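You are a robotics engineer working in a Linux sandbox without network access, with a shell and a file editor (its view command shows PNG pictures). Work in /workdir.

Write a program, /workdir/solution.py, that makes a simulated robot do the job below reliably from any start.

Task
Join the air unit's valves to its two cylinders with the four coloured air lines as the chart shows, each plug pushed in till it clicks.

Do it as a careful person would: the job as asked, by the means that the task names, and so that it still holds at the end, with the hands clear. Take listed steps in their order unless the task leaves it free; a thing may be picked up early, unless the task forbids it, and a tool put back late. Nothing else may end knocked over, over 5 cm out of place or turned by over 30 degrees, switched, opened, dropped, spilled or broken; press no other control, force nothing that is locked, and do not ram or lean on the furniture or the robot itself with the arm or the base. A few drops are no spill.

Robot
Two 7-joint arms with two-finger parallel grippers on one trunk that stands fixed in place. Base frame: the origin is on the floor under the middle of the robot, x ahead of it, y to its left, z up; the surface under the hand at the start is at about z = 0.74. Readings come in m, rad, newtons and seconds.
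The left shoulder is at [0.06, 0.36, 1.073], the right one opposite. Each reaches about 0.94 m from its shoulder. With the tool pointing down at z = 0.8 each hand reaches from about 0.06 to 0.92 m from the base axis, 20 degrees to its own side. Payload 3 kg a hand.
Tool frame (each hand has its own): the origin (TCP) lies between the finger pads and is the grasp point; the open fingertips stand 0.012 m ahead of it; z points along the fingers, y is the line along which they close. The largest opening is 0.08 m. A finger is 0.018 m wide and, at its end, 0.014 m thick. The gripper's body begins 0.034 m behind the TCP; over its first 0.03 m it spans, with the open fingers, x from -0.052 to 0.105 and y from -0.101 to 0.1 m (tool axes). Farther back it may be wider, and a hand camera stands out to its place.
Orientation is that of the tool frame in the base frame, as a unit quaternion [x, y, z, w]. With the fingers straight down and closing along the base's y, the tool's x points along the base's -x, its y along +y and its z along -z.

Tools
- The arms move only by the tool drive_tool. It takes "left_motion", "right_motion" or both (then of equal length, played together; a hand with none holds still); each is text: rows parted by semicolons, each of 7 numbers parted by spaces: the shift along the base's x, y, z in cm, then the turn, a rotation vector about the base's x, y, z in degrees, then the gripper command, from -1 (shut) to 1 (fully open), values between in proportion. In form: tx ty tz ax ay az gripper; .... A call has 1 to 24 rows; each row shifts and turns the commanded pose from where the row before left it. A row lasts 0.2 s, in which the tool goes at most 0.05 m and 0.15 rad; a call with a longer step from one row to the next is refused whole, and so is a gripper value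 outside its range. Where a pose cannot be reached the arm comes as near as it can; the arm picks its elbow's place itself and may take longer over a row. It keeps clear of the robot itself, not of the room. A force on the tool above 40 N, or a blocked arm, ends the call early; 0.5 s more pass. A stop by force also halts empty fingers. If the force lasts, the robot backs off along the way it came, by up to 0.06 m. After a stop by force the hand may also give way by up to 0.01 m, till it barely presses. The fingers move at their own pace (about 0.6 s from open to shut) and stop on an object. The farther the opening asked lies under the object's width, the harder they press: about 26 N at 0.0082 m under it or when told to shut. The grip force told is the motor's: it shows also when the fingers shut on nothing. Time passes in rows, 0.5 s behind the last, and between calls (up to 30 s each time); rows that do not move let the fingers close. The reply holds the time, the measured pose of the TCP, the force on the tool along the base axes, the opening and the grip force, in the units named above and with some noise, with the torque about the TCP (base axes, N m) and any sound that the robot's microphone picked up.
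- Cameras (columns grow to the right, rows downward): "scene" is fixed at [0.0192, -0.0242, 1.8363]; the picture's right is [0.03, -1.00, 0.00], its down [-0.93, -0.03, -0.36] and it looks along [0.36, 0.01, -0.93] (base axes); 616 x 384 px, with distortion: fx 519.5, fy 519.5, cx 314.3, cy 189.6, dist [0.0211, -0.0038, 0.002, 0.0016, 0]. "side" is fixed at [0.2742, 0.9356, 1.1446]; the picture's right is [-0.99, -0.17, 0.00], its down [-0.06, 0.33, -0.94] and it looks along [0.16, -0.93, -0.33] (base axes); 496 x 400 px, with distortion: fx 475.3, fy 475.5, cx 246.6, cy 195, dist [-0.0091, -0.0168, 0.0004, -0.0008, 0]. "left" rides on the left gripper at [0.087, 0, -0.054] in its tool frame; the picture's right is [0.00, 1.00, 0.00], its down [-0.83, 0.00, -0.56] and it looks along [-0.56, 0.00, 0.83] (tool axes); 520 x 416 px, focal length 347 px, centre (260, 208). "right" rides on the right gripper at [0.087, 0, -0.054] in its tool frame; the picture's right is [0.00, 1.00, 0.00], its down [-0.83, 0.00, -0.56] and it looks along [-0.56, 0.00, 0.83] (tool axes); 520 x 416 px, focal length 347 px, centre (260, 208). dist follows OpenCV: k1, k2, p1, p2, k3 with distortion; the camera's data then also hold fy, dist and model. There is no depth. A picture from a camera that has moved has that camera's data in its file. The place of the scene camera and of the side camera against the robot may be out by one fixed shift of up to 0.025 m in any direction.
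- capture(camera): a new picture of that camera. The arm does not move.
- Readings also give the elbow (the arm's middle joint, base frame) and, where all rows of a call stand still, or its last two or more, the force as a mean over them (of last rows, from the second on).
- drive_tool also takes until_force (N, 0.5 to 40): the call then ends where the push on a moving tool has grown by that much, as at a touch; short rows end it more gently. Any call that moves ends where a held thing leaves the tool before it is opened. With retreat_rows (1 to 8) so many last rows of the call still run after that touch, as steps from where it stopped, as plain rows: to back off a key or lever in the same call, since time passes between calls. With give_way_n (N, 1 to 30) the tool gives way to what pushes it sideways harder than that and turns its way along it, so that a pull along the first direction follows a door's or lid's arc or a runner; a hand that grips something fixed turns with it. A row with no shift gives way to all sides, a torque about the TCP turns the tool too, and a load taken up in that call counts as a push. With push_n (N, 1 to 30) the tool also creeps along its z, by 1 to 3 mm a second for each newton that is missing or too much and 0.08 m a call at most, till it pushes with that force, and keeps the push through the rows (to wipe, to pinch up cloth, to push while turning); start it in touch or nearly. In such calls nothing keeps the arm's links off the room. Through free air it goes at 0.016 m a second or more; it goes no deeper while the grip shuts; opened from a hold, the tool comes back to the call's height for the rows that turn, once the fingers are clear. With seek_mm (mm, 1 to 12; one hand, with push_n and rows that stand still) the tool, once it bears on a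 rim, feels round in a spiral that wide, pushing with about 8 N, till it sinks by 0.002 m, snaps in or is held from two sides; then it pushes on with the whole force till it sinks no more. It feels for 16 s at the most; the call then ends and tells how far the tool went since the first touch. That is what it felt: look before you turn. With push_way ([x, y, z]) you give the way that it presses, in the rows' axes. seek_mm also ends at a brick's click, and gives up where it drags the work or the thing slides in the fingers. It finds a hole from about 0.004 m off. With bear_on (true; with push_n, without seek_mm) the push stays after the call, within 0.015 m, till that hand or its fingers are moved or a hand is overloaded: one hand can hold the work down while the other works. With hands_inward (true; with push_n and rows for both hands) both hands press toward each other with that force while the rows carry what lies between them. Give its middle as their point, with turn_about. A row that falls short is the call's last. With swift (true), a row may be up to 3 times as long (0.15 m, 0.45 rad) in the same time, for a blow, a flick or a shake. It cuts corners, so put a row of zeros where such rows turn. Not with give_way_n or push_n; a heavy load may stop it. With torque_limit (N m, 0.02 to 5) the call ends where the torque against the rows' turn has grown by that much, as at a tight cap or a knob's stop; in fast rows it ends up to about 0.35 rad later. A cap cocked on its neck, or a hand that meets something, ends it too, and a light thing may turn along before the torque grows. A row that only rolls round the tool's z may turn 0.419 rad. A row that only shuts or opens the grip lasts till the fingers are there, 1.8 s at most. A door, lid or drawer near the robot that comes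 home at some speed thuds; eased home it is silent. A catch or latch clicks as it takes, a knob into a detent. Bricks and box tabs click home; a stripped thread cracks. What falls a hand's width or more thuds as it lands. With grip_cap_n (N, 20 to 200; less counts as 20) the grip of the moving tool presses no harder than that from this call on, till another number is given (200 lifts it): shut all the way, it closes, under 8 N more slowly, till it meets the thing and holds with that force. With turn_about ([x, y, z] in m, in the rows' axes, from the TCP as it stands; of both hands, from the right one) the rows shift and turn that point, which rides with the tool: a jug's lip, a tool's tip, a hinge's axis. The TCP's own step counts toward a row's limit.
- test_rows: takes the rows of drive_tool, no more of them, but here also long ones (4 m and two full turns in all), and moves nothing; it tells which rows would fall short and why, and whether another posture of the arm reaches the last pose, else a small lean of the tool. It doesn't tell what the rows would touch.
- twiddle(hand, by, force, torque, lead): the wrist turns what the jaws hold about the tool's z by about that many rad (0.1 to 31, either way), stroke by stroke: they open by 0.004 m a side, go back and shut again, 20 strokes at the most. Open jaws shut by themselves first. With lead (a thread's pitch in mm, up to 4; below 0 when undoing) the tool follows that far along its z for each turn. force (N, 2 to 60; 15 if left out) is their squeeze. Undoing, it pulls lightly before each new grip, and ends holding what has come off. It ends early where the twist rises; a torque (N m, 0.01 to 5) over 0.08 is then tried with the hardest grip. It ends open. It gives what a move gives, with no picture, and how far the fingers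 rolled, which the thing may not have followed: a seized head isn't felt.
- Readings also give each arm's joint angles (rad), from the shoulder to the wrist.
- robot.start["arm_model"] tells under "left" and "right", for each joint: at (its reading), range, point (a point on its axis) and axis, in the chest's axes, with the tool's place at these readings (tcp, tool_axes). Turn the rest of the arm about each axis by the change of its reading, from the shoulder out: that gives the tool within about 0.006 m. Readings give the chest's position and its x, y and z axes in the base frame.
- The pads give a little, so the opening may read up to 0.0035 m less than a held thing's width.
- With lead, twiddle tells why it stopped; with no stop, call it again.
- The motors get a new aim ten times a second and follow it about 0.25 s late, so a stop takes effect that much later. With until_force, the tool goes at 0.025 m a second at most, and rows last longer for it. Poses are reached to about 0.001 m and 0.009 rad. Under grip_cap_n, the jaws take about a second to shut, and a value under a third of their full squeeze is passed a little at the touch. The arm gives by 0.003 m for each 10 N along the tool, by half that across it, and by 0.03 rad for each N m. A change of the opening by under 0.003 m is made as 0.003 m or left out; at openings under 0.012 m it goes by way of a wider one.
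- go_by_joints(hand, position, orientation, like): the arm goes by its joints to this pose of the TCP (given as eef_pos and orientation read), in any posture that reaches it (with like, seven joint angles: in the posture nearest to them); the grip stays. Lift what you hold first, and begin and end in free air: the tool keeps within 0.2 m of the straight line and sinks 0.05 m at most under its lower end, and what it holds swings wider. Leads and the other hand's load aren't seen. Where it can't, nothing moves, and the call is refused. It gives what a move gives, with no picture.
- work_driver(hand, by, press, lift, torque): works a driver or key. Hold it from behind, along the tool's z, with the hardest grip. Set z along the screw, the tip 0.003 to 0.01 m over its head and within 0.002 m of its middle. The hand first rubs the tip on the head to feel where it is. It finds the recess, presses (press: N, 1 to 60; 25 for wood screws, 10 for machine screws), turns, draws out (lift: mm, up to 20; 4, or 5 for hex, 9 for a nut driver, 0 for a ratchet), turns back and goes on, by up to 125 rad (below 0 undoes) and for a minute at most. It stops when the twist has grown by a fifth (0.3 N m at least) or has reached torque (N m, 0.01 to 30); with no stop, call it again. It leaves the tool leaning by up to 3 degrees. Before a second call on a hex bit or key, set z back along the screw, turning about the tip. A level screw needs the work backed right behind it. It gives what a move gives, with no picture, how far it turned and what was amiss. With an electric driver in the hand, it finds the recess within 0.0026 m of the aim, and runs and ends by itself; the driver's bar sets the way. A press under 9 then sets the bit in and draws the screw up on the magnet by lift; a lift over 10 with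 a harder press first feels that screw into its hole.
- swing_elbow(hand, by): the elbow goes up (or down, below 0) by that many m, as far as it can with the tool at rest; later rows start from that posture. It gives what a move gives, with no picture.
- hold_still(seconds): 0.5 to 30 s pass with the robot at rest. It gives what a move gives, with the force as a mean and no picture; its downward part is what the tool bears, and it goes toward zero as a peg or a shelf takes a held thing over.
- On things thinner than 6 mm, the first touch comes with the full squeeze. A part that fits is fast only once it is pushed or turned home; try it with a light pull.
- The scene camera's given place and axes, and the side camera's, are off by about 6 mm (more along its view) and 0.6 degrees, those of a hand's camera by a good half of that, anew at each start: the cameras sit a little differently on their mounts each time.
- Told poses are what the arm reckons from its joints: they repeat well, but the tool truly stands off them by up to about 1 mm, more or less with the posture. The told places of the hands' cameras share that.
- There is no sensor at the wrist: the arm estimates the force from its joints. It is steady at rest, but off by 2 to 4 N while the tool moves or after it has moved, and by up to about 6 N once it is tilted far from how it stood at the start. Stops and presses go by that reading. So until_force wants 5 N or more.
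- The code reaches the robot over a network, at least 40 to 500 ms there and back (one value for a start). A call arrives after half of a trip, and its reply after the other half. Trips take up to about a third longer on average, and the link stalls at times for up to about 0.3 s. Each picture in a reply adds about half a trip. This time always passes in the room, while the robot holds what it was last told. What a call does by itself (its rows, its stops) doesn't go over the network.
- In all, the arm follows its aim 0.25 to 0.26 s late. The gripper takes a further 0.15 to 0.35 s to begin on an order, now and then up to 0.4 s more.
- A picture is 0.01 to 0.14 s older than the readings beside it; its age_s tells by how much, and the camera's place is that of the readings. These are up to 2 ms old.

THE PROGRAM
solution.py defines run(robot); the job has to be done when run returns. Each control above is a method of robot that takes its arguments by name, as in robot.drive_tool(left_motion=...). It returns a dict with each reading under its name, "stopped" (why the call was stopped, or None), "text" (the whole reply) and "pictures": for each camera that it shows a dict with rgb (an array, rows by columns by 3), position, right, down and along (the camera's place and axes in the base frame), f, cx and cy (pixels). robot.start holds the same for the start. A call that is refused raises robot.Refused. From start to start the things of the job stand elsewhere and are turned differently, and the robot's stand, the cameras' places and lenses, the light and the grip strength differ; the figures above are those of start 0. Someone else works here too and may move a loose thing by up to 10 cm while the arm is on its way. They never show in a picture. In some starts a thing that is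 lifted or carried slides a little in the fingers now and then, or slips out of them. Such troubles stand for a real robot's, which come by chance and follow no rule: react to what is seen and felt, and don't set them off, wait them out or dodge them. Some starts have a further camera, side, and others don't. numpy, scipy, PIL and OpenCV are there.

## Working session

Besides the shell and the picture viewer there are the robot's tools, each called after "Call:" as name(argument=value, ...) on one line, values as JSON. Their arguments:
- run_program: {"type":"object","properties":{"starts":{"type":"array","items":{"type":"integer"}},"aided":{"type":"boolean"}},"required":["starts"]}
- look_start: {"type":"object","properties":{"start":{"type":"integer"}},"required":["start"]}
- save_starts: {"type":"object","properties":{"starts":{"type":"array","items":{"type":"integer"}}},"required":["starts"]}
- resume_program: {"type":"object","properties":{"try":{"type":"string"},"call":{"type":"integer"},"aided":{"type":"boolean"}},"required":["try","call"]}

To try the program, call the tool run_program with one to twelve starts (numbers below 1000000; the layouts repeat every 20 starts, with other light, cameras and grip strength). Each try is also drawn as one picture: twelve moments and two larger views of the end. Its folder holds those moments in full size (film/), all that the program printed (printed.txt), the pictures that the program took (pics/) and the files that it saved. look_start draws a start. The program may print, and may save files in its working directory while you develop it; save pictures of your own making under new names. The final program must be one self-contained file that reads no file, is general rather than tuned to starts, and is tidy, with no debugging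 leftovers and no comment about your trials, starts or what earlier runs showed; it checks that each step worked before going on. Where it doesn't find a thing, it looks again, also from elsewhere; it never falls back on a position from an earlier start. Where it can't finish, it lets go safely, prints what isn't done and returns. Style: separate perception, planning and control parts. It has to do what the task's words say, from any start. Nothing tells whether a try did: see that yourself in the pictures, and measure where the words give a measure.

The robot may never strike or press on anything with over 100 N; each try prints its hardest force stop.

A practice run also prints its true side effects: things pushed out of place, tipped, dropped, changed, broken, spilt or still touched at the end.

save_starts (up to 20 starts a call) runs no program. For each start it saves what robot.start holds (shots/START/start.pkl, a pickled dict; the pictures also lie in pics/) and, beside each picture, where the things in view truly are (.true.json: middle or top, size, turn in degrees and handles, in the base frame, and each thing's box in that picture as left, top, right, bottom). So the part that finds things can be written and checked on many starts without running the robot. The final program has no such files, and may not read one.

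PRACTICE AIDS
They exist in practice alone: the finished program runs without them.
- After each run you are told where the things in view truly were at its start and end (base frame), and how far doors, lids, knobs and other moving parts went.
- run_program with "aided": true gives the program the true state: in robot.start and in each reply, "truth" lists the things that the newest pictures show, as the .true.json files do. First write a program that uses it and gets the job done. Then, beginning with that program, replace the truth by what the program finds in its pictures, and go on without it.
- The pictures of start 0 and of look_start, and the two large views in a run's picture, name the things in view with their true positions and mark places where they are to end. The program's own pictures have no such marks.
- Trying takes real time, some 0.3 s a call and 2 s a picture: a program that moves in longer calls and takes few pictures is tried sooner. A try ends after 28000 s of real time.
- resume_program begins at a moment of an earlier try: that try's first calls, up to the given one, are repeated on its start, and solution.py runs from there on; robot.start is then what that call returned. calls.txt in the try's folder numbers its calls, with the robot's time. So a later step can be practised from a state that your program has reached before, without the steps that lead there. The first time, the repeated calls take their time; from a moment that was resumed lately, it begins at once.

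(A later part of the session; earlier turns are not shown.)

```bash
cd /workdir && cat src/4_job.py
```

```text
# ======================================================================================
# The job
# ======================================================================================

class Job:
    MOST_ROUNDS = 40
    # Where the left hand looks from, the right one opposite: (x, y, height, lean in degrees).
    UNIT_LOOKOUTS = ((0.33, 0.30, 0.36, 0), (0.40, 0.18, 0.36, 0), (0.28, 0.18, 0.40, -5), (0.48, 0.25, 0.38, 0))
    LINE_LOOKOUTS = ((-0.14, 0.28, 0.39, -4), (-0.14, 0.46, 0.36, -14), (-0.08, 0.17, 0.33, -16), (0.02, 0.42, 0.36, -6))
    CHART_LOOKOUTS = ((-0.05, 0.0, 0.41, 22), (0.0, 0.06, 0.40, 16), (-0.1, -0.06, 0.38, 26), (-0.1, 0.05, 0.43, 20))
    PORT_LOOKOUT = (-0.01, 0.15, 0.19, 0)

    def __init__(self, robot):
        self.arms = Arms(robot)
        self.unit = self.chart = None
        self.views = []
        self.held = {}
        self.filled_ports, self.ajar_ports = set(), set()
        self.tries = Counter()

    @property
    def room(self):
        return Room(self.unit, self.chart, self.filled_ports)

    def open_lines(self):
        return {colour: ports for colour, ports in self.chart.lines.items() if not self.filled_ports >= set(ports)}

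    def colour_at(self, port):
        return next(colour for colour, ports in self.chart.lines.items() if port in ports)

    def do(self):
        self.find_unit()
        self.measure_unit()
        self.read_chart()
        for _ in range(self.MOST_ROUNDS):
            try:
                if not self.take_a_step():
                    break
            except Setback as setback:
                print(f"Setback: {setback}")
                self.recover()
        self.park()

    def take_a_step(self):
        """Does the next thing. Tells whether there may be more to do."""
        pressable = [port for port in sorted(self.ajar_ports) if self.tries["press", port] < 2]
        if pressable:
            self.press_again(pressable[0])
        elif self.open_lines():
            move = self.choose_move()
            if move is None:
                self.tries["search"] += 1
                return self.tries["search"] < 2
            self.tries[move.key] += 1
            (self.carry if isinstance(move, Carry) else self.drag)(move)
        else:
            self.inspect(self.look_with_both(*self.PORT_LOOKOUT))
            return bool(self.open_lines()) or any(self.tries["press", port] < 2 for port in self.ajar_ports)
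        return True

    def choose_move(self):
        """The best move, or None; each try makes a move dearer. Tubes are dragged where plugs can't be taken."""
        ends, room, moves = self.find_lines(), self.room, []
        for colour in ends:
            carries = plan_carries(colour, ends, room)
            moves += carries
            if not carries or sum(self.tries[key] for key in {carry.key for carry in carries}) >= 2:
                spots = find_tube_spots(self.views, colour, self.unit, self.chart, self.filled_ports, ends[colour])
                moves += [replace(drag, cost=drag.cost + 0.8 * self.tries[colour, "drag"])
                          for drag in plan_drags(spots, room, self.views)]
        log('moves', [(*m.key, round(float(m.cost), 1)) for m in sorted(moves, key=lambda m: m.cost + 0.6 * self.tries[m.key] ** 2)[:4]])
        return min(moves, key=lambda move: move.cost + 0.6 * self.tries[move.key] ** 2, default=None)

    def unfinished(self):
        """What is not done, in words."""
        if self.chart is None:
            return ["no line is joined"]
        return [f"the {self.colour_at(port)} plug is not {'fully ' * (port in self.ajar_ports)}in {name}"
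                for port, name in enumerate(PORT_NAMES) if port not in self.filled_ports or port in self.ajar_ports]

    # ---- Getting about ----------------------------------------------------------------

    def travel(self, targets, **options):
        self.arms.go({hand: self.room.route(hand, self.arms.pose(hand), target) for hand, target in targets.items()},
                     **options)

    def travel_alone(self, hand, target):
        """Takes this hand there while the other one goes out of its way."""
        other = HANDS[hand == "left"]
        self.travel({hand: target, other: self.room.parking(other)}, settle=1)

    def look_with_both(self, x, y, height, lean):
        self.travel({hand: self.room.spot(x, y * SIDES[hand], height, lean=np.radians(lean)) for hand in HANDS}, settle=1)
        return [self.arms.look(hand) for hand in HANDS]

    def park(self):
        """Takes both hands clear of the work; an arm that can't get there along a line goes by its joints."""
        for hand in sorted(HANDS, key=lambda hand: -SIDES[hand] * self.arms.pose(hand).position[1]):
            try:
                self.travel({hand: self.room.parking(hand)})
            except Setback:
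                self.arms.follow({hand: [self.room.raised(self.arms.pose(hand), HANG_HEIGHT)]})
                self.arms.unwind(hand, self.room.parking(hand))

    def recover(self):
        """Frees the hands and looks at what is in the ports."""
        try:
            self.let_go()
            self.park()
            self.inspect(self.look_with_both(*self.PORT_LOOKOUT))
        except Setback as setback:
            print(f"Setback: {setback}")

    # ---- Looking ----------------------------------------------------------------------

    def find_unit(self):
        arms = self.arms
        snapshots = {hand: [arms.snapshot(hand)] for hand in HANDS}
        for x, y, height, lean in self.UNIT_LOOKOUTS:
            arms.go({hand: [tool_pose([x, y * SIDES[hand], NOMINAL_TABLE + height], 0.0, np.radians(lean))]
                     for hand in HANDS}, settle=1)
            errors = {}
            for hand in HANDS:
                snapshots[hand].append(arms.snapshot(hand))
                errors[hand] = find_mount_error([View(*snapshot, np.zeros(4)) for snapshot in snapshots[hand]])
            arms.mount_error.update({hand: error for hand, error in errors.items() if error is not None})
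            self.unit = find_unit([View(*snapshots[hand][-1], arms.mount_error[hand]) for hand in HANDS]) or self.unit
            if self.unit and all(error is not None for error in errors.values()):
                return
        if self.unit is None:
            raise Setback("the air unit was not found")

    def measure_unit(self):
        for x, y, height in ((-0.05, 0.15, 0.15), (-0.03, 0.17, 0.12), (-0.07, 0.16, 0.18)):
            views = self.look_with_both(x, y, height, 0)
            unit, ports = refine_unit(self.unit, views, 0.012)
            unit, ports = refine_unit(unit, views, 0.004)
            log('unit', self.unit.frame.position.round(4), '->', unit.frame.position.round(4), round(np.degrees(unit.heading), 2), ports)
            if len(ports) >= 4:
                self.unit = unit
                return
        raise Setback("the unit's ports were not seen clearly")

    def read_chart(self):
        for hand, (x, y, height, lean) in product(HANDS, self.CHART_LOOKOUTS):
            self.travel_alone(hand, self.room.spot(x, y * SIDES[hand], height, lean=np.radians(lean)))
            self.chart = read_chart(self.arms.look(hand), self.unit.table)
            if self.chart:
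                log('chart', self.unit.frame.to_local(self.chart.frame.position).round(3), round(np.degrees(self.chart.frame.heading)), self.chart.lines)
                return
        raise Setback("the chart could not be read")

    def find_lines(self):
        """The loose ends of each unfinished line."""
        self.views = []
        for lookout in self.LINE_LOOKOUTS:
            self.views += self.look_with_both(*lookout)
            if lookout is self.LINE_LOOKOUTS[0]:
                for hand in HANDS:
                    self.arms.raise_elbow(hand)
            ends = {colour: find_loose_ends(self.views, colour, self.unit, self.chart, self.filled_ports)
                    for colour in self.open_lines()}
            log('ends', {c: [(*self.unit.frame.to_local(e.plug.centre)[:2].round(3).tolist(), round(np.degrees(e.plug.heading))) for e in E] for c, E in ends.items()})
            if all(len(ends[colour]) >= len(set(self.chart.lines[colour]) - self.filled_ports) for colour in ends):
                break
        return ends

    def inspect(self, views):
        """Notes the ports whose plugs these views show to be out again, or not quite home."""
        for port in sorted(self.filled_ports):
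            gaps = [find_port_gap(view, self.unit, port, self.colour_at(port)) for view in views]
            gaps = [gap for gap in gaps if gap is not None]
            log('gap', port, np.round(np.array(gaps) * 1000, 1)) if any(v.shows([self.unit.port(port)])[0] for v in views) else 0
            if gaps and min(gaps) > (0.0025 if self.arms.pops else 0.004):
                self.ajar_ports.add(port)
            elif gaps:
                self.ajar_ports.discard(port)
            elif any(find_port_hole(view, self.unit, port, 0.002) is not None for view in views):
                print(f"The plug has come out of {PORT_NAMES[port]}")
                self.filled_ports.remove(port)
                self.ajar_ports.discard(port)

    # ---- Handling one line ------------------------------------------------------------

    def carry(self, move):
        arms, hand, colour = self.arms, move.hand, move.end.plug.colour
        grasp = self.pick_up(move)
        if move.port is None or grasp.lean < 0:
            self.lay_down(hand, colour)
            return
        if move.landing:
            clear, touching, hanging, *onward = lifting_route(self.room, grasp.pose)
            arms.go({hand: [clear, touching]}, speed=0.15, steady=True)
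            # A plug that leaves the table slowly does not swing.
            arms.go({hand: [hanging]}, speed=0.012)
            arms.go({hand: [*onward, move.landing[0]]}, speed=0.18, steady=True)
            arms.go({hand: move.landing[1:]}, speed=0.12, steady=True)
        self.plug_in(hand, grasp, move.port)

    def pick_up(self, move):
        arms, hand, plug = self.arms, move.hand, move.end.plug
        grasp = plan_grasp(hand, plug, move.end.view, self.room, move.backward)
        arms.asked_opening[hand] = 0.04
        self.travel_alone(hand, tool_pose(grasp.pose.position + HOVER * UP, grasp.pose.heading, min(grasp.lean, LEAN)))
        view = arms.look(hand)
        near = [seen for seen in find_plugs(view, plug.colour, plug.centre[2], self.chart)
                if np.linalg.norm(seen.centre - plug.centre) < 0.015 and abs(wrapped(seen.heading - plug.heading)) < 0.5]
        grasp = plan_grasp(hand, near[0], view, self.room, move.backward) if near else None
        if grasp is None:
            raise Setback(f"from close by, the {plug.colour} plug is not where it can be taken")
        log('grasp', plug.colour, 'moved', (1000 * (near[0].centre - plug.centre)[:2]).round(1), 'skew', round(np.degrees(wrapped(grasp.pose.heading - near[0].heading))), 'lean', round(np.degrees(grasp.lean)), 'open', round(grasp.opening, 3), 'cost', round(grasp.cost, 2), 'clear', round(self.room.clearance(grasp.pose, grasp.opening), 4))
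        self.take(hand, grasp.pose, grasp.opening, plug.colour)
        self.check_grip(hand)
        return grasp

    def take(self, hand, pose, opening, colour, leeway=0.003):
        """Comes down to that pose, slowly at the end, and shuts the fingers."""
        arms = self.arms
        arms.asked_opening[hand] = opening
        arms.go({hand: [pose.shifted(0.025 * UP)]}, speed=0.12, settle=2)
        if not arms.follow({hand: [pose.shifted(0.004 * UP)]}, speed=0.025, until_force=8):
            arms.follow({hand: [pose]}, speed=0.007, until_force=6)
        log('down', bool(arms.reading['stopped']), (1000 * (arms.pose(hand).position - pose.position)).round(1))
        if arms.pose(hand).position[2] > pose.position[2] + leeway:
            raise Setback(f"the hand met something on its way down to the {colour} line")
        self.held[hand] = colour
        arms.set_opening(hand, 0.0)

    def check_grip(self, hand):
        if not 0.01 < self.arms.opening(hand) < 0.015:
            raise Setback(f"the fingers are {self.arms.opening(hand):.4f} m apart, which is not a plug's width")

    def plug_in(self, hand, grasp, port):
        arms, forward, colour = self.arms, direction(self.unit.heading), self.colour_at(port)
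        for _ in range(2):
            self.travel({hand: self.room.spot(-0.055, PORT_OFFSETS[port], 0.075, lean=grasp.lean)}, speed=0.12, settle=1)
            self.check_grip(hand)
            plug = find_held_plug(arms.look(hand), held_plug(arms.pose(hand), grasp, colour))
            log('held', plug and ((1000 * (plug_frame(plug).to_local(arms.pose(hand).position) - grasp.grip)).round(1), round(float(np.degrees(plug.pitch)), 1)))
            seat = plug and seating_pose(self.room, port, arms.pose(hand), grasp, plug)
            if seat is None:
                raise Setback(f"the {colour} plug has slid between the fingers")
            arms.go({hand: [seat.shifted(-0.032 * forward), seat.shifted(-0.025 * forward)]}, speed=0.06, settle=2)
            if self.press(hand, seat):
                self.leave_in_port(hand, port)
                return
            arms.go({hand: [arms.pose(hand).shifted(-0.025 * forward)]}, speed=0.03)
        raise Setback(f"the {colour} plug did not click into {PORT_NAMES[port]}")

    def press(self, hand, seat):
        """Brings the held plug to a touch and pushes it on; on the rim it feels for the hole. Tells if it clicked."""
        arms, forward, clicks = self.arms, direction(self.unit.heading), self.arms.clicks
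        arms.follow({hand: [seat]}, speed=0.012, until_force=7)
        log('touch', (1000 * (arms.pose(hand).position - seat.position)).round(1), arms.clicks - clicks, bool(arms.reading['stopped']))
        for force, rim in ((22, 0.0125), (30, 0.009)):
            if arms.clicks == clicks:
                self.check_grip(hand)
                arms.push(hand, forward, force, seek=(seat.position - arms.pose(hand).position) @ forward > rim)
                log('pushed', force, (1000 * (arms.pose(hand).position - seat.position)).round(1), arms.clicks - clicks)
        return arms.clicks > clicks

    def leave_in_port(self, hand, port):
        self.filled_ports.add(port)
        self.tries = Counter({key: count for key, count in self.tries.items() if key[0] != self.colour_at(port)})
        self.release(hand)
        self.travel({hand: self.room.spot(-0.01, PORT_OFFSETS[port], 0.15, lean=0.0)}, settle=2)
        self.inspect([self.arms.look(hand)])

    def press_again(self, port):
        """Takes hold of a plug that stands out of its port and pushes it home."""
        self.tries["press", port] += 1
        seat = self.room.spot(-PLUG_SHOULDER - 0.006, PORT_OFFSETS[port], PORT_HEIGHT + 0.005)
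        hand = min(HANDS, key=lambda hand: strain(hand, seat))
        self.arms.asked_opening[hand] = 0.024
        self.travel_alone(hand, seat.shifted(0.05 * UP))
        self.take(hand, seat, 0.024, self.colour_at(port))
        self.check_grip(hand)
        self.arms.push(hand, direction(self.unit.heading), 30)
        self.leave_in_port(hand, port)

    def drag(self, move):
        arms, hand = self.arms, move.hand
        self.tries[move.spot.colour, "drag"] += 1
        arms.asked_opening[hand] = move.OPENING
        self.travel_alone(hand, move.start.shifted(0.06 * UP))
        self.take(hand, move.start, move.OPENING, move.spot.colour, leeway=0.006)
        log('pinch', move.spot.colour, self.unit.frame.to_local(move.start.position).round(3), round(np.degrees(move.start.heading)), self.unit.frame.to_local(move.end.position).round(3), round(np.degrees(move.end.heading)), 'rest', round(move.spot.rest, 3), 'opening', arms.opening(hand))
        if not 0.0005 < arms.opening(hand) < 0.005:
            raise Setback(f"the fingers are {arms.opening(hand):.4f} m apart, which is not a tube's width")
        halfway = poses_between(hand, move.start, move.end, 0.02)
        halfway = halfway[len(halfway) // 2].shifted(0.04 * UP)
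        arms.follow({hand: [halfway, move.end.shifted(0.03 * UP), move.end.shifted(0.006 * UP)]},
                    speed=0.025, until_force=7)
        self.release(hand)

    def lay_down(self, hand, colour):
        arms, room = self.arms, self.room
        heading = arms.pose(hand).heading - self.unit.heading
        x, y, _ = free_spot(room, hand, self.views, colour, arms.pose(hand).position, heading)
        spot = room.spot(x, y, PLUG_RADIUS + 0.011, heading, np.clip(arms.pose(hand).lean, BACK_LEAN, LEAN))
        self.travel({hand: spot.shifted(0.02 * UP)}, speed=0.12)
        arms.follow({hand: [spot]}, speed=0.02, until_force=6)
        self.release(hand)

    def release(self, hand):
        """Opens the fingers and lifts them clear. A tube that clings to one is shed by turning the hand."""
        arms = self.arms
        self.held.pop(hand, None)
        arms.set_opening(hand, 0.024)
        low = self.room.raised(arms.pose(hand), 0.115)
        arms.follow({hand: [self.room.raised(arms.pose(hand), 0.09)]}, until_force=8, speed=0.025)
        arms.set_opening(hand, arms.FULL_OPENING)
        for turn in np.radians([0, -80, 80, -130, 130]):
            turned = tool_pose(low.position, low.heading + turn, low.lean)
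            if turn and strain(hand, turned) == np.inf:
                continue
            if not arms.follow({hand: [turned, self.room.raised(turned, HANG_HEIGHT)]}, until_force=8, speed=0.025):
                return
            log('clinging', np.round(arms.reading[f'{hand}_contact_force'], 1), self.unit.frame.to_local(arms.pose(hand).position).round(3))
            arms.go({hand: [Pose(low.position, arms.pose(hand).axes)]}, speed=0.08)
        raise Setback(f"a tube still clings to the {hand} hand")

    def let_go(self):
        """Frees the hands: a plug that is off the table is laid down, unless it has clicked into a port."""
        arms = self.arms
        for hand, colour in list(self.held.items()):
            x, y, z = self.unit.frame.to_local(arms.pose(hand).position)
            port = int(np.argmin(np.abs(PORT_OFFSETS - y)))
            at_port = -0.04 < x < 0 and z < 0.06 and abs(PORT_OFFSETS[port] - y) < 0.01
            if arms.opening(hand) < 0.009 or z < 0.025 or (at_port and port in self.filled_ports):
                self.release(hand)
                continue
            if at_port:
                arms.follow({hand: [arms.pose(hand).shifted(-0.025 * direction(self.unit.heading))]}, speed=0.03)
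            try:
                self.lay_down(hand, colour)
            except Setback:
                height = arms.pose(hand).position[2] - self.unit.table
                arms.follow({hand: [arms.pose(hand).shifted((0.02 - height) * UP)]}, speed=0.02, until_force=6)
                self.release(hand)


def run(robot):
    job = Job(robot)
    try:
        job.do()
    except Setback as setback:
        print(f"Stopped: {setback}")
    unfinished = job.unfinished()
    print("Not done: " + "; ".join(unfinished) if unfinished else "All four lines are joined as the chart shows.")
```

```bash
cd /workdir && cat src/1_see.py
```

```text
# ======================================================================================
# Perception
# ======================================================================================

def white_balanced(rgb):
    """The picture scaled so that its prevailing colour, that of the grey table, is neutral."""
    image = rgb.astype(np.float32) + 4
    pixels = image[::4, ::4].reshape(-1, 3)
    pixels = pixels[(pixels.max(1) < 245) & (pixels.min(1) > 45)]
    if len(pixels) < 200:
        return image / 255
    shares = pixels / pixels.mean(1, keepdims=True)
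    off = np.abs(shares - np.median(shares, axis=0)).max(1)
    cast = np.median(shares[off <= max(0.08, np.median(off))], axis=0)
    return image / cast / 255


def sample(image, pixels):
    return map_coordinates(image, [pixels[..., 1], pixels[..., 0]], order=1, mode="nearest")


def ramp(value, low, high):
    return np.clip((value - low) / (high - low), 0, 1)


class View:
    """A picture of a hand's camera. mount_error: that camera's true shift in tool axes, and its roll."""

    def __init__(self, picture, tool, opening, mount_error):
        self.tool, self.opening = tool, opening
        self.position = np.array(picture["position"]) + tool.axes @ mount_error[:3]
        roll = Rotation.from_euler("z", mount_error[3]).as_matrix()
        self.axes = roll @ np.array([picture["right"], picture["down"], picture["along"]])
        self.focal, self.middle = picture["f"], np.array([picture["cx"], picture["cy"]], float)
        self.rgb = white_balanced(picture["rgb"])
        self.grey = self.rgb.mean(2)
        self.hsv = cv2.cvtColor(self.rgb, cv2.COLOR_RGB2HSV)
        self.clear = self._not_fingers()
        self._tints = {}

    def project(self, points):
        seen = (np.asarray(points) - self.position) @ self.axes.T
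        return self.middle + self.focal * seen[..., :2] / np.maximum(seen[..., 2:], 1e-3)

    def rays(self, pixels):
        flat = (np.asarray(pixels, float) - self.middle) / self.focal
        return flat @ self.axes[:2] + self.axes[2]

    def at_height(self, pixels, height):
        rays = self.rays(pixels)
        return self.position + rays * (height - self.position[2]) / np.minimum(rays[..., 2:], -1e-3)

    def shows(self, points):
        return sample(self.clear, self.project(points)) > 0.99

    def pixels_per_metre(self, point):
        return self.focal / max((point - self.position) @ self.axes[2], 1e-3)

    def tint(self, colour):
        """How surely each pixel has that colour, from 0 to 1."""
        if colour not in self._tints:
            hue, saturation, value = cv2.split(self.hsv)
            off = np.abs((hue - HUES[colour] + 180) % 360 - 180)
            width = {"red": 18, "yellow": 13, "green": 35, "blue": 22}[colour]
            tint = ramp(off, width + 4, width - 4) * ramp(saturation, 0.25, 0.55) * ramp(value, 0.07, 0.13)
            self._tints[colour] = tint.astype(np.float32)
        return self._tints[colour]

    def colour_strength(self, colour):
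        """How strongly each pixel leans toward that colour; unlike the tint, this still shows under a sheen."""
        pure = cv2.cvtColor(np.float32([[[HUES[colour], 1, 1]]]), cv2.COLOR_HSV2RGB)[0, 0]
        pure -= pure.mean()
        return np.sqrt(np.maximum(self.rgb @ pure / (pure @ pure) / (self.grey + 0.3), 0)).astype(np.float32)

    def _not_fingers(self):
        clear = np.zeros(self.grey.shape, np.float32)
        clear[1:-1, 1:-1] = 1
        tip = grid([-0.0095, 0.0095], [0.0, 0.016], [-0.006, 0.0125])
        link = np.vstack([grid([-0.0105, 0.0105], [0.007, 0.018], [-0.005]),
                          grid([-0.012, 0.012], [0.016, 0.032], [-0.034])])
        for side in (-1, 1):
            for part in (tip, link):
                corners = self.tool.to_base((part + [0, self.opening / 2, 0]) * [1, side, 1])
                cv2.fillConvexPoly(clear, cv2.convexHull(np.rint(self.project(corners)).astype(np.int32)), 0)
        return clear


def blobs(mask):
    """Middles and areas of the patches of a mask."""
    _, _, stats, middles = cv2.connectedComponentsWithStats(mask.astype(np.uint8))
    return middles[1:], stats[1:, cv2.CC_STAT_AREA]


# ---- The hand camera's own place ------------------------------------------------------

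def pad_outline(opening):
    """Points on the edges of both dark finger pads in tool axes, each with a point just outside."""
    edges_mm = (((8.55, 2.0, 10.3), (8.55, 8.0, 10.3), (0, 0, 1), 8),
                ((8.55, 9.5, 10.0), (8.55, 9.6, -3.0), (0, 1, 0), 12),
                ((6.5, 7.9, -5.6), (-7.0, 7.9, -5.6), (0, 1, 0), 10),
                ((-8.55, 1.5, -5.1), (-8.55, 7.0, -5.1), (-1, 0, 0), 6))
    rows = [(point, np.subtract(end, start), outward)
            for start, end, outward, count in edges_mm for point in np.linspace(start, end, count)]
    points, along, outward = (np.array(column) / 1000 for column in zip(*rows))
    points += [0, opening / 2, 0]
    return tuple(np.vstack([part, part * [1, -1, 1]]) for part in (points, along, outward))


def pad_edges(view):
    """The pads' outline in the base frame, and its outward normals in the picture."""
    local, along, outward = pad_outline(view.opening)
    points = view.tool.to_base(local)
    told = view.project(points)
    normals = (view.project(view.tool.to_base(local + 0.01 * along)) - told)[:, ::-1] * [1, -1]
    normals /= np.linalg.norm(normals, axis=1, keepdims=True)
    sides = np.sign(((view.project(view.tool.to_base(local + outward)) - told) * normals).sum(1))
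    return points, normals * sides[:, None]


def find_mount_error(views):
    """A hand camera's shift and roll off its told place, from the pads in uncorrected views, or None."""
    outlines = [(view, *pad_edges(view)) for view in views]

    def seen(view, points, error):
        pixels = view.project(points - (error[..., :3] @ view.tool.axes.T)[..., None, :])
        return pixels + error[..., None, 3:] * (pixels - view.middle)[..., ::-1] * [-1, 1]

    def contrast(image, pixels, across):
        return sample(image, pixels + across) - sample(image, pixels - across)

    sideways = np.arange(-0.012, 0.0121, 0.0007)
    shifts = grid(sideways, sideways, np.arange(-0.02, 0.0201, 0.002)) @ views[0].axes @ views[0].tool.axes
    errors = np.pad(shifts, ((0, 0), (0, 1)))
    scores = 0
    for view, points, normals in outlines:
        soft = cv2.GaussianBlur(np.sqrt(view.grey), (0, 0), 1.8)
        scores = scores + np.clip(contrast(soft, seen(view, points, errors), normals), -0.06, 0.06).mean(1)
    error = errors[np.argmax(scores)]
    for reach in (5.0, 2.0):
        edges = []
        for view, points, normals in outlines:
            trials = seen(view, points, error) + np.linspace(-reach, reach, 41)[:, None, None] * normals
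            steps = contrast(cv2.GaussianBlur(view.grey, (0, 0), 0.7), trials, 0.6 * normals)
            pixels = trials[steps.argmax(0), np.arange(len(points))]
            found = (steps.max(0) > 0.016) & (pixels[:, 1] < len(view.grey) - 3)
            edges.append((view, points[found], normals[found], pixels[found]))
        if sum(len(edge[1]) for edge in edges) < 20 * len(views):
            return None
        fit = least_squares(lambda e: np.concatenate([((seen(view, points, e) - pixels) * normals).sum(1)
                                                      for view, points, normals, pixels in edges]),
                            error, loss="soft_l1", f_scale=0.5, x_scale=1e-3)
        error = fit.x
    return error if np.median(np.abs(fit.fun)) < 1.3 else None


# ---- The air unit ---------------------------------------------------------------------

def match_row(points, offsets, tolerance):
    """Lays a row of marks with these leftward offsets on points in a plane.

    Returns (score, middle, heading, index of the nearest point per mark) of the best fit, or None.
    """
    best = None
    gaps = offsets[:, None] - offsets[None, :]
    for left, right in grid(np.arange(len(points)), np.arange(len(points))):
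        step = points[left] - points[right]
        length = np.linalg.norm(step)
        if step[1] <= 0.7 * length:
            continue
        for a, b in np.argwhere((np.abs(gaps - length) < tolerance) & (gaps > 0.04)):
            middle = (points[left] + points[right] - (offsets[a] + offsets[b]) * step / length) / 2
            misses = np.linalg.norm((middle + np.outer(offsets, step / length))[:, None] - points, axis=2)
            score = np.clip(1 - (misses.min(1) / tolerance) ** 2, 0, 1).sum()
            if best is None or score > best[0]:
                best = (score, middle, np.arctan2(-step[0], step[1]), misses.argmin(1))
    return best


def port_rings(view):
    """Pixels of the blue patches that have a port ring's size and lie beside brass."""
    middles, areas = blobs(view.tint("blue") * view.clear > 0.4)
    brass = maximum_filter(view.tint("yellow"), 13)
    scales = np.array([view.pixels_per_metre(p) for p in view.at_height(middles, NOMINAL_TABLE + PORT_HEIGHT)])
    areas = areas / np.maximum(scales, 1) ** 2
    return middles[(areas > 15e-6) & (areas < 300e-6) & (sample(brass, middles) > 0.3)]


def find_unit(views):
    """The unit's rough place from its row of blue port rings, or None."""
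    rings = [port_rings(view) for view in views]
    best = None
    for table in NOMINAL_TABLE + np.arange(-0.08, 0.081, 0.004):
        points = np.vstack([view.at_height(pixels, table + PORT_HEIGHT + 0.002) for view, pixels in zip(views, rings)])
        match = match_row(points[:, :2], PORT_OFFSETS, 0.006)
        if match and (best is None or match[0] > best[0]):
            best = (*match[:3], table)
    if best is None or best[0] < 5.2:
        return None
    _, middle, heading, table = best
    return Unit(upright_pose([*middle, table], heading))


def find_port_hole(view, unit, index, reach):
    """The pixel of an empty port's hole, sought within reach of where the unit has it, or None."""
    step, half = 0.00025, 26
    port = unit.port(index)
    span = np.arange(-half - round(reach / step), half + round(reach / step) + 1) * step
    face = port + span[None, :, None] * unit.frame.axes[:, 1] + span[:, None, None] * UP
    pixels = view.project(face)
    patch = np.dstack([sample(np.ascontiguousarray(view.rgb[..., c]), pixels) for c in range(3)])
    radius = np.hypot(*np.meshgrid(*[np.arange(-half, half + 1) * step] * 2))
    shades = np.array([[0.16, 0.16, 0.17], [0.45, 0.46, 0.5], [0.1, 0.3, 0.55]], np.float32)
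    model = shades[np.digitize(radius, [0.0031, 0.0039])]
    sight = (port - view.position) / np.linalg.norm(port - view.position)
    blur = 0.9 / view.pixels_per_metre(port) / step
    model = cv2.GaussianBlur(model, (0, 0), blur, sigmaY=blur / max(np.hypot(*sight[:2]), 0.3))
    scores = cv2.matchTemplate(patch, model, cv2.TM_CCOEFF_NORMED, mask=(radius <= 0.0062).astype(np.float32))
    scores = np.where(np.abs(scores) <= 1, scores, 0)
    row, column = np.unravel_index(scores.argmax(), scores.shape)
    ring = pixels[row:row + 2 * half + 1, column:column + 2 * half + 1][(radius > 0.0048) & (radius < 0.006)]
    if scores.max() < 0.6 or sample(view.clear, ring).min() < 0.99 or sample(view.tint("blue"), ring).mean() < 0.5:
        return None
    return pixels[row + half, column + half]


def refine_unit(unit, views, reach):
    """Fits the unit to the port holes in close views. Returns it with the ports that agree."""
    holes = [(view, index, find_port_hole(view, unit, index, reach))
             for view in views for index in range(len(PORT_OFFSETS)) if view.shows([unit.port(index)])[0]]
    holes = [hole for hole in holes if hole[2] is not None]

    def moved(change):
        return Unit(upright_pose(unit.frame.position + change[:3], unit.heading + change[3]))

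    def misses(change):
        placed = moved(change)
        return np.ravel([view.project(placed.port(index)) - pixel for view, index, pixel in holes])

    if not holes:
        return unit, []
    spread = np.array([1, 1, 1, 5]) * reach / 2
    fit = least_squares(lambda change: np.r_[misses(change), 0.5 * change / spread], np.zeros(4),
                        loss="soft_l1", x_scale=spread)
    errors = np.linalg.norm(misses(fit.x).reshape(-1, 2), axis=1)
    return moved(fit.x), [index for (_, index, _), error in zip(holes, errors) if error < 2.5]


# ---- The chart ------------------------------------------------------------------------

def read_chart(view, table):
    """The chart's place and its four connections, from the colours of its port dots, or None."""
    points, colours = [], []
    for colour in HUES:
        depth = cv2.distanceTransform((view.tint(colour) * view.clear > 0.3).astype(np.uint8), cv2.DIST_L2, 5)
        depth = cv2.GaussianBlur(depth, (0, 0), 1.0)
        for pixel in blobs((depth == maximum_filter(depth, 13)) & (depth > 1.8))[0]:
            point = view.at_height(pixel, table + CHART_DOT_HEIGHT)
            if 0.0032 < sample(depth, pixel[None])[0] / view.pixels_per_metre(point) < 0.008:
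                points.append(point[:2])
                colours.append(colour)
    match = match_row(np.reshape(points, (-1, 2)), CHART_DOTS, 0.007)
    if match is None or match[0] < 7.05:
        return None
    _, middle, heading, dots = match
    lines = {}
    for colour in HUES:
        ports = [port for port, dot in enumerate(dots) if colours[dot] == colour]
        if len(ports) != 2 or (ports[0] in VALVE_PORTS) == (ports[1] in VALVE_PORTS):
            return None
        lines[colour] = tuple(sorted(ports, key=lambda port: port not in VALVE_PORTS))
    return Chart(upright_pose([*middle, table], heading), lines)


# ---- The plugs ------------------------------------------------------------------------

def plug_frame(plug):
    side = direction(plug.heading + np.pi / 2)
    return Pose(plug.centre, np.column_stack([plug.axis, side, np.cross(plug.axis, side)]))


def plug_part_points(part):
    angles = np.linspace(0, 2 * np.pi, 20, endpoint=False)
    return np.array([[x, radius * np.cos(a), radius * np.sin(a)] for x, radius in part for a in angles])


class PlugPicture:
    """The piece of a view around a plug, against which drawings of that plug are compared."""
    ZOOM = 3
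    TUBE = ((-0.023, TUBE_RADIUS), (PLUG_TAIL, TUBE_RADIUS))
    PARTS = [(plug_part_points(part), (part[0][0] + part[-1][0]) / 2, coloured)
             for part, coloured in ((TUBE, 1), (PLUG_SLEEVE, 0), (PLUG_BODY, 1), (PLUG_NUT, 0))]

    def __init__(self, view, plug):
        self.view = view
        self.scale = min(1.0, 1600 / view.pixels_per_metre(plug.centre))
        self.size = int(0.064 * view.pixels_per_metre(plug.centre) * self.scale)
        self.corner = view.project(plug.centre) - self.size / 2 / self.scale
        pixels = self.corner + grid(*[np.arange(self.size)] * 2).reshape(self.size, self.size, 2)[..., ::-1] / self.scale
        self.tint = sample(view.tint(plug.colour), pixels)
        self.clear = sample(view.clear, pixels)

    def drawing(self, plug):
        """How much of each pixel the plug's coloured parts would cover."""
        frame = plug_frame(plug)
        camera_along = frame.to_local(self.view.position)[0]
        canvas = np.zeros((self.size * self.ZOOM,) * 2, np.uint8)
        for points, _, coloured in sorted(self.PARTS, key=lambda part: -abs(part[1] - camera_along)):
            pixels = ((self.view.project(frame.to_base(points)) - self.corner) * self.scale + 0.5) * self.ZOOM - 0.5
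            hull = cv2.convexHull(np.rint(np.clip(pixels, -1e4, 1e4) * 16).astype(np.int32))
            cv2.fillConvexPoly(canvas, hull, 255 * coloured, cv2.LINE_AA, 4)
        return cv2.resize(canvas, (self.size,) * 2, interpolation=cv2.INTER_AREA).astype(np.float32) / 255

    def likeness(self, plug):
        """Overlap of drawing and picture near the plug: 1 where they are the same, 0 where they don't meet."""
        drawn = self.drawing(plug)
        near = np.minimum(4 * cv2.blur(drawn, (self.size // 14 * 2 + 1,) * 2), 1) * self.clear
        return (np.minimum(drawn, self.tint) * near).sum() / ((np.maximum(drawn, self.tint) * near).sum() + 1)


def fit_plug(plug, picture, freedoms):
    """The plug moved to where it best matches the picture, and its likeness there.

    Each freedom is a typical step: the shift of the centre, then the change of heading and of pitch.
    """
    freedoms = np.array(freedoms)

    def moved(amounts):
        change = amounts @ freedoms
        return Plug(plug.colour, plug.centre + change[:3], wrapped(plug.heading + change[3]), plug.pitch + change[4])

    def unlikeness(amounts):
        return -picture.likeness(moved(amounts))

    amounts = np.zeros(len(freedoms))
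    for size in (1.0, -0.4):
        simplex = amounts + size * np.vstack([np.zeros(len(freedoms)), np.eye(len(freedoms))])
        fit = minimize(unlikeness, amounts, method="Nelder-Mead",
                       options={"initial_simplex": simplex, "xatol": 0.05, "fatol": 1e-3})
        amounts = fit.x
    return moved(amounts), -fit.fun


def tail_evidence(view, plug):
    """How clearly a black sleeve and then a thin tube follow behind the plug's body, from 0 to 1."""
    frame = plug_frame(plug)
    sleeve = view.project(frame.to_base(grid(np.linspace(-0.017, -0.011, 7), [-0.001, 0, 0.001], [0.001])))
    body = view.project(frame.to_base(grid([-0.005, 0, 0.005], [-0.002, 0.002], [0.004])))
    value = np.ascontiguousarray(view.hsv[..., 2])
    dark = ramp(np.percentile(sample(value, sleeve), 15) / max(np.median(sample(value, body)), 0.05), 0.9, 0.6)
    behind = view.project(frame.to_base(grid(np.linspace(-0.036, -0.02, 5), np.linspace(-0.01, 0.01, 21), [0.0])))
    tube = ramp(sample(view.tint(plug.colour), behind).reshape(5, -1).max(1), 0.1, 0.5).mean()
    return (dark + tube) / 2


def hidden_by_chart(view, chart, point):
    outline = view.project(chart.frame.to_base(CHART_SHEET)).astype(np.float32)
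    behind = (chart.frame.to_local(point) - CHART_SHEET[0])[0] > 0
    return behind and cv2.pointPolygonTest(outline, tuple(map(float, view.project(point))), False) >= 0


def find_plugs(view, colour, height, chart):
    """The plugs of that colour whose axes lie at about that height, the likeliest first."""
    depth = cv2.distanceTransform((view.tint(colour) * view.clear > 0.5).astype(np.uint8), cv2.DIST_L2, 5)
    depth = cv2.GaussianBlur(depth, (0, 0), 1.0)
    lying_flat = [[0.002, 0, 0, 0, 0], [0, 0.002, 0, 0, 0], [0, 0, 0, 0.2, 0]]
    found = []
    for pixel in blobs((depth == maximum_filter(depth, 7)) & (depth > 2.0))[0]:
        centre = view.at_height(pixel, height)
        radius = sample(depth, pixel[None])[0] / view.pixels_per_metre(centre)
        if not 0.004 < radius < 0.011 or np.linalg.norm(centre - view.position) > 0.8:
            continue
        if hidden_by_chart(view, chart, centre) or any(np.linalg.norm(centre - p.centre) < 0.009 for _, p in found):
            continue
        guesses = [Plug(colour, centre, heading) for heading in np.linspace(-np.pi, np.pi, 24, endpoint=False)]
        picture = PlugPicture(view, guesses[0])
        guess = max(guesses, key=lambda g: picture.likeness(g) + 0.15 * tail_evidence(view, g))
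        if picture.likeness(guess) < 0.45:
            continue
        fits = [fit_plug(g, picture, lying_flat) for g in (guess, replace(guess, heading=guess.heading + np.pi))]
        plug, likeness = max(fits, key=lambda fit: fit[1] + 0.3 * tail_evidence(view, fit[0]))
        evidence = tail_evidence(view, plug)
        whole = view.shows(plug.centre + np.outer([-0.02, 0.012], plug.axis)).all()
        if whole and likeness > 0.65 and evidence > 0.6:
            found.append((likeness + 0.3 * evidence, plug))
    return [plug for _, plug in sorted(found, key=lambda item: -item[0])]


def find_held_plug(view, expected):
    """The plug between the fingers, as it has slid or tipped along the pads; None if it isn't there.

    It is placed by the edges where tube, sleeve, body and nut meet along its top; the last may lie below
    the picture. A slide along the line of sight hardly shows, so only the slide across it is sought.
    """
    forward, side = direction(expected.heading), direction(expected.heading + np.pi / 2)
    across = np.cross(side, expected.centre - view.position)
    shifts, pitches = grid(np.arange(-0.007, 0.0071, 0.0001), np.radians(np.arange(-20, 32, 0.5))).T
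    centres = expected.centre + np.outer(shifts, across / np.linalg.norm(across))
    axes = np.outer(np.cos(pitches), forward) + np.outer(np.sin(pitches), UP)
    strength = cv2.blur(view.colour_strength(expected.colour), (5, 1))
    steps, faintest = [], 0.1
    for along, radius, sign in ((PLUG_TAIL + 0.001, TUBE_RADIUS, -1), (*PLUG_SLEEVE[-1], 1), (*PLUG_BODY[-1], -1)):
        pixels = view.project(centres + along * axes + radius * np.cross(axes, side))
        steps.append(sum(sign * weight * (sample(strength, pixels + [0, rows]) - sample(strength, pixels - [0, rows]))
                         for rows, weight in ((1.0, 1.0), (2.5, 0.3))))
    steps = np.maximum(steps, 0)
    steps[-1, pixels[:, 1] > len(strength) - 3] = faintest
    best = np.argmax(np.sqrt(steps).sum(0) - pitches ** 2)
    return replace(expected, centre=centres[best], pitch=pitches[best]) if steps[:, best].min() >= faintest else None


def plug_in_port(unit, port, colour, gap=0.0):
    forward = direction(unit.heading)
    return Plug(colour, unit.port(port) - (PLUG_SHOULDER + gap) * forward, unit.heading)


def find_port_gap(view, unit, port, colour):
    """How far the plug of that colour in that port stands out from fully home; None if none is seen there."""
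    home = plug_in_port(unit, port, colour)
    if not view.shows([home.centre])[0]:
        return None
    picture = PlugPicture(view, home)
    guess = max((plug_in_port(unit, port, colour, gap) for gap in np.arange(0, 0.0121, 0.003)), key=picture.likeness)
    freedoms = [[*0.002 * direction(unit.heading + turn), 0, 0] for turn in (0, np.pi / 2)]
    plug, likeness = fit_plug(guess, picture, freedoms)
    along, across, _ = plug_frame(home).to_local(plug.centre)
    return -along if likeness > 0.55 and abs(across) < 0.005 and -0.014 < along < 0.006 else None


# ---- The tubes ------------------------------------------------------------------------

def trace_tube(view, plug, table):
    """Follows the tube from a plug. Returns points along it and how far it has turned to the left."""
    step, bends = TRACE_STEP, np.radians(np.arange(-40, 41, 4))
    turns, tint = grid(bends, bends[::2]), view.tint(plug.colour) * view.clear
    point, heading = plug.centre + PLUG_TAIL * plug.axis, plug.heading + np.pi
    points = [point]
    while len(points) * step < TUBE_LENGTH:
        headings = heading + turns[:, :1] + turns[:, 1:] * np.repeat([0, 1, 2], 2)
        ahead = point + np.cumsum(step / 2 * np.stack([np.cos(headings), np.sin(headings), 0 * headings], -1), axis=1)
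        ahead[..., 2] = max(table + TUBE_RADIUS, point[2] - 0.003)
        tints = sample(tint, view.project(ahead)).mean(1)
        best = np.argmax(tints - 0.25 * turns[:, 0] ** 2 - 0.15 * np.diff(turns)[:, 0] ** 2)
        if tints[best] < 0.1:
            break
        point, heading = ahead[best, 1], headings[best, 1]
        points.append(point)
    return np.array(points), heading - plug.heading - np.pi


def lies_under(view, colour, points, other_colour, other_points):
    """Whether the other line is seen on top where the two cross."""
    own, other = (np.linspace(p[:-1], p[1:], 5, endpoint=False).reshape(-1, 3) for p in (points, other_points))
    if not len(own) or not len(other):
        return False
    crossing = view.project(own[np.linalg.norm(own[:, None, :2] - other[:, :2], axis=2).min(1) < 0.0025])
    lead = sample(view.tint(other_colour), crossing) - sample(view.tint(colour), crossing)
    return len(lead) > 0 and lead.max() > 0.3 and lead.mean() > 0


def litter(view, points, plug=None, colours=tuple(HUES)):
    """The share of these points of the table where a line of those colours lies, apart from that plug."""
    counted = view.clear.copy()
    if plug:
        body = view.project(plug_frame(plug).to_base(1.2 * plug_part_points(PLUG_BODY)))
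        cv2.fillConvexPoly(counted, cv2.convexHull(np.rint(body).astype(np.int32)), 0)
    pixels = view.project(points)
    tints = np.max([sample(view.tint(colour), pixels) for colour in colours], axis=0)
    return float(np.mean(tints * sample(counted, pixels)))


def find_loose_ends(views, colour, unit, chart, filled_ports):
    """The ends of that line which lie on the table, each from the view that shows it best."""
    height, sightings = unit.table + PLUG_RADIUS, []
    seated = [plug_in_port(unit, port, colour).centre for port in filled_ports.intersection(chart.lines[colour])]
    for view in views:
        for plug in find_plugs(view, colour, height, chart):
            on_table = unit.frame.to_local(plug.centre)[0] > -TABLE_DEPTH
            if on_table and all(np.linalg.norm(plug.centre - view.at_height(view.project(centre), height)) > 0.015
                                and np.linalg.norm(plug.centre - centre) < TUBE_LENGTH + 0.05 for centre in seated):
                sightings.append((view, plug))
    distinct = []
    for view, plug in sorted(sightings, key=lambda s: np.linalg.norm(s[1].centre - s[0].position)):
        if all(view is seen_in or np.linalg.norm(plug.centre - other.centre) > 0.013 for seen_in, other in distinct):
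            distinct.append((view, plug))
    ends = []
    for view, plug in distinct:
        tube, turn = trace_tube(view, plug, unit.table)
        offsets = [plug_frame(plug).to_local(other.centre)[1] for _, other in distinct if other is not plug]
        curl = -turn / np.pi if len(tube) >= 30 or not offsets else offsets[0] / 0.03
        ends.append(LooseEnd(plug, view, tube, float(np.clip(curl, -1, 1))))
    return ends


def find_tube_spots(views, colour, unit, chart, filled_ports, ends):
    """Places where that line's tube lies on the table, followed from its loose ends and from its seated plug."""
    traces = [(end.view, end.tube, True) for end in ends]
    for port in filled_ports.intersection(chart.lines[colour]):
        seated = plug_in_port(unit, port, colour)
        traces.append(max(((view, trace_tube(view, seated, unit.table)[0], False) for view in views),
                          key=lambda trace: len(trace[1])))
    spots = []
    for view, points, from_loose_end in traces:
        for index in range(3, len(points) - 1, 2):
            x, _, z = unit.frame.to_local(points[index])
            way = (points[index + 1] - points[index - 1]) * (-1 if from_loose_end else 1)
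            rest = (index * TRACE_STEP if from_loose_end else TUBE_LENGTH - index * TRACE_STEP) - PLUG_TAIL
            if x > 0.012 - TABLE_DEPTH and z < 2 * TUBE_RADIUS:
                spots.append(TubeSpot(colour, points[index], np.arctan2(way[1], way[0]), rest, view))
    return spots
```

```bash
cd /workdir && cat src/3_act.py src/9_dbg.py stress.py mkexp.sh; ls; ls runs 2>/dev/null | tail -30
```

```text
# ======================================================================================
# Control
# ======================================================================================

class Setback(Exception):
    """A step did not work; the message says what was seen or felt."""


def steps_along(hand, poses, spacing):
    """The (shift, turn) of each row that takes the hand through these poses."""
    path = poses[:1]
    for pose in poses[1:]:
        repeated = np.allclose(pose.position, path[-1].position) and np.allclose(pose.axes, path[-1].axes)
        if pose is poses[-1] or not repeated:
            path += poses_between(hand, path[-1], pose, spacing)[1:]
    return [np.r_[end.position - start.position, Rotation.from_matrix(end.axes @ start.axes.T).as_rotvec()]
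            for start, end in zip(path, path[1:])]


class Arms:
    """Both arms with their grippers, cameras and the microphone."""
    ROW_SECONDS = 0.2
    ROWS_PER_CALL = 24
    ROWS_PER_SWING = 6
    FULL_OPENING = 0.08
    GIVE_PER_NEWTON = 0.00036

    def __init__(self, robot):
        self.robot = robot
        self.reading = robot.start
        self.asked_opening = {hand: self.FULL_OPENING for hand in HANDS}
        self.mount_error = {hand: np.zeros(4) for hand in HANDS}
        self.aim_ahead = {}
        self.clicks = self.pops = 0

    def pose(self, hand):
        return Pose(np.array(self.reading[f"{hand}_eef_pos"]),
                    Rotation.from_quat(self.reading[f"{hand}_orientation"]).as_matrix())

    def opening(self, hand):
        return self.reading[f"{hand}_opening"]

    def snapshot(self, hand):
        """A new picture with the readings that belong to it."""
        return self.robot.capture(camera=hand)["pictures"][hand], self.pose(hand), self.opening(hand)

    def look(self, hand):
        return View(*self.snapshot(hand), self.mount_error[hand])

    def command(self, control, **arguments):
        """Calls one of the robot's controls, and keeps its readings and what was heard."""
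        try:
            self.reading = control(**arguments)
        except self.robot.Refused as refusal:
            raise Setback(f"a move was refused: {refusal}") from refusal
        heard = " ".join(line for line in self.reading["text"].splitlines() if line.startswith("heard"))
        self.clicks += "snap" in heard or "click" in heard
        self.pops += "pop" in heard

    def drive(self, steps, **options):
        """Plays each hand's steps, all hands together. Returns why that ended early, or None."""
        count = max(map(len, steps.values()))
        for first in range(0, count, self.ROWS_PER_CALL):
            motions = {}
            for hand, own in steps.items():
                rows = (own + [np.zeros(6)] * count)[first:min(first + self.ROWS_PER_CALL, count)]
                grip = 2 * self.asked_opening[hand] / self.FULL_OPENING - 1
                motions[f"{hand}_motion"] = "; ".join(
                    " ".join(f"{value:.4f}" for value in (*row[:3] * 100, *np.degrees(row[3:]), grip)) for row in rows)
            self.command(self.robot.drive_tool, **motions, **options)
            if self.reading["stopped"]:
                return self.reading["stopped"]
        return None

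    def follow(self, routes, speed=0.22, settle=0, steady=False, **options):
        """Takes each hand through its poses. Returns why that ended early, or None.

        With steady, each change of speed is spread over one swing of a hanging line, which keeps it calm.
        """
        steps = {}
        for hand, route in routes.items():
            own = steps_along(hand, [self.pose(hand), *route], speed * self.ROW_SECONDS)
            if steady:
                spread = np.ones(self.ROWS_PER_SWING) / self.ROWS_PER_SWING
                own = list(np.apply_along_axis(np.convolve, 0, np.array(own), spread))
            own[0] = own[0] - self.aim_ahead.pop(hand, 0.0)
            steps[hand] = own + [np.zeros(6)] * settle
        return self.drive(steps, **options)

    def go(self, routes, **options):
        """Like follow, for hands that have to arrive."""
        stopped = self.follow(routes, **options)
        for hand, route in routes.items():
            miss = np.linalg.norm(self.pose(hand).position - route[-1].position)
            if stopped or miss > 0.008:
                raise Setback(f"the {hand} hand ended {miss:.3f} m short ({stopped or 'no stop was told'})")

    def set_opening(self, hand, opening):
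        self.asked_opening[hand] = opening
        self.drive({hand: [np.zeros(6)] * 3})

    def push(self, hand, way, force, seek=False):
        """Presses straight that way; with seek, it first feels round for a hole.

        A plain push leaves the arm's aim ahead of the tool by as much as the arm gave. The next move takes that back.
        """
        options = {"seek_mm": 5} if seek else {}
        stopped = self.drive({hand: [np.zeros(6)] * 8}, push_n=force, push_way=way.tolist(), **options)
        self.aim_ahead[hand] = 0.0 if seek or stopped else np.r_[self.GIVE_PER_NEWTON * force * way, 0, 0, 0]

    def raise_elbow(self, hand):
        """Brings back an elbow that has swung aside, where it would come to meet the trunk."""
        if abs(self.reading[f"{hand}_joint angles"][4]) > 0.4:
            self.command(self.robot.swing_elbow, hand=hand, by=0.2)

    def unwind(self, hand, pose):
        """Goes to that pose by the joints, in the posture nearest to the one at the start."""
        self.command(self.robot.go_by_joints, hand=hand, position=pose.position.tolist(),
                     orientation=Rotation.from_matrix(pose.axes).as_quat().tolist(),
                     like=list(self.robot.start[f"{hand}_joint angles"]))




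import pickle as _pk
_LOG, _CALLS, _R = [], [], []
def log(*a):
    _LOG.append(f"[{len(_CALLS)}] " + ' '.join(map(str, a)))
class _Spy:
    def __init__(s, r): s.r = r; s.start = r.start; s.Refused = r.Refused
    def __getattr__(s, n):
        def f(**k):
            o = getattr(s.r, n)(**k)
            _CALLS.append((n, k, {a: b for a, b in o.items() if a != 'pictures'}))
            for l in o['text'].splitlines():
                if l.startswith('heard'): log('   ', l)
            if o['stopped'] and 'as much as was asked' not in o['stopped'] and 'bears again' not in o['stopped']: log('    STOP', o['stopped'])
            return o
        return f
_run = run
_Job = Job.__init__
def _init(self, robot): _Job(self, robot); _R.append(self)
Job.__init__ = _init
_print = print
def print(*a): log('PRINT', *a); _print(*a)
def run(robot):
    try: _run(_Spy(robot))
    finally:
        j = _R[-1]
        open('log.txt', 'w').write('\n'.join(_LOG) + '\n')
        _pk.dump(dict(calls=_CALLS, mount=j.arms.mount_error, unit=j.unit and (j.unit.frame.position, j.unit.heading), chart=j.chart and (j.chart.frame.position, j.chart.frame.heading, j.chart.lines)), open('log.pkl', 'wb'))

_drive = Arms.drive
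_rng = None
_drops = [0]
def _sdrive(self, steps, **o):
    global _rng
    if _rng is None: _rng = np.random.default_rng(int(abs(self.robot.start['left_eef_pos'][0] * 1e4 + self.robot.start['pictures']['left']['rgb'].sum())) % 100000)
    j = _R[-1]
    for hand in j.held:
        if hand in steps and not o and self.opening(hand) > 0.01 and len(steps[hand]) > 6 and _drops[0] < 3 and _rng.random() < 0.16:
            k = int(_rng.integers(3, len(steps[hand])))
            _drive(self, {h: s[:k] for h, s in steps.items()})
            _drops[0] += 1
            log('PRINT FORCED DROP', j.held[hand], j.unit.frame.to_local(self.pose(hand).position).round(3))
            self.asked_opening[hand] = 0.022; _drive(self, {hand: [np.zeros(6)] * 4})
            self.asked_opening[hand] = 0.0; _drive(self, {hand: [np.zeros(6)] * 3})
            return 'forced drop'
    return _drive(self, steps, **o)
Arms.drive = _sdrive
#!/bin/bash
# mkexp.sh file : library + experiment -> solution.py
cd /workdir; (cat src/[0-4]_*.py; echo; echo "def log(*a): print(*a)"; cat $1) > solution.py; python3 -m py_compile solution.py
__pycache__
base.py
build.sh
dev.py
exp1.py
exp2.py
exp3.py
exp4.py
exp5.py
expA.py
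expB.py
expH.py
expL.py
fing.py
geo.py
lay.py
m1.py
mkexp.sh
mont.py
padfit.py
pics
pm.py
rep.py
runs
shots
show.py
solution.py
src
st1.py
start0
stress.py
t1.py
t10.py
t11.py
t12.py
t13.py
t14.py
t15.py
t16.py
t17.py
t18.py
t19.py
t2.py
t20.py
t21.py
t22.py
t23.py
t24.py
t25.py
t26.py
t27.py
t3.py
t4.py
t5.py
t6.py
t7.py
t8.py
t9.py
tr.py
v
021_start211
021_start212
021_start214
021_start215
021_start216
021_start217
022_start205
022_start220
022_start221
022_start222
022_start226
022_start228
022_start233
022_start238
022_start239
022_start245
022_start252
022_start254
023_start20
023_start21
023_start22
023_start23
023_start24
023_start25
023_start26
023_start27
023_start28
023_start29
023_start30
023_start31
```

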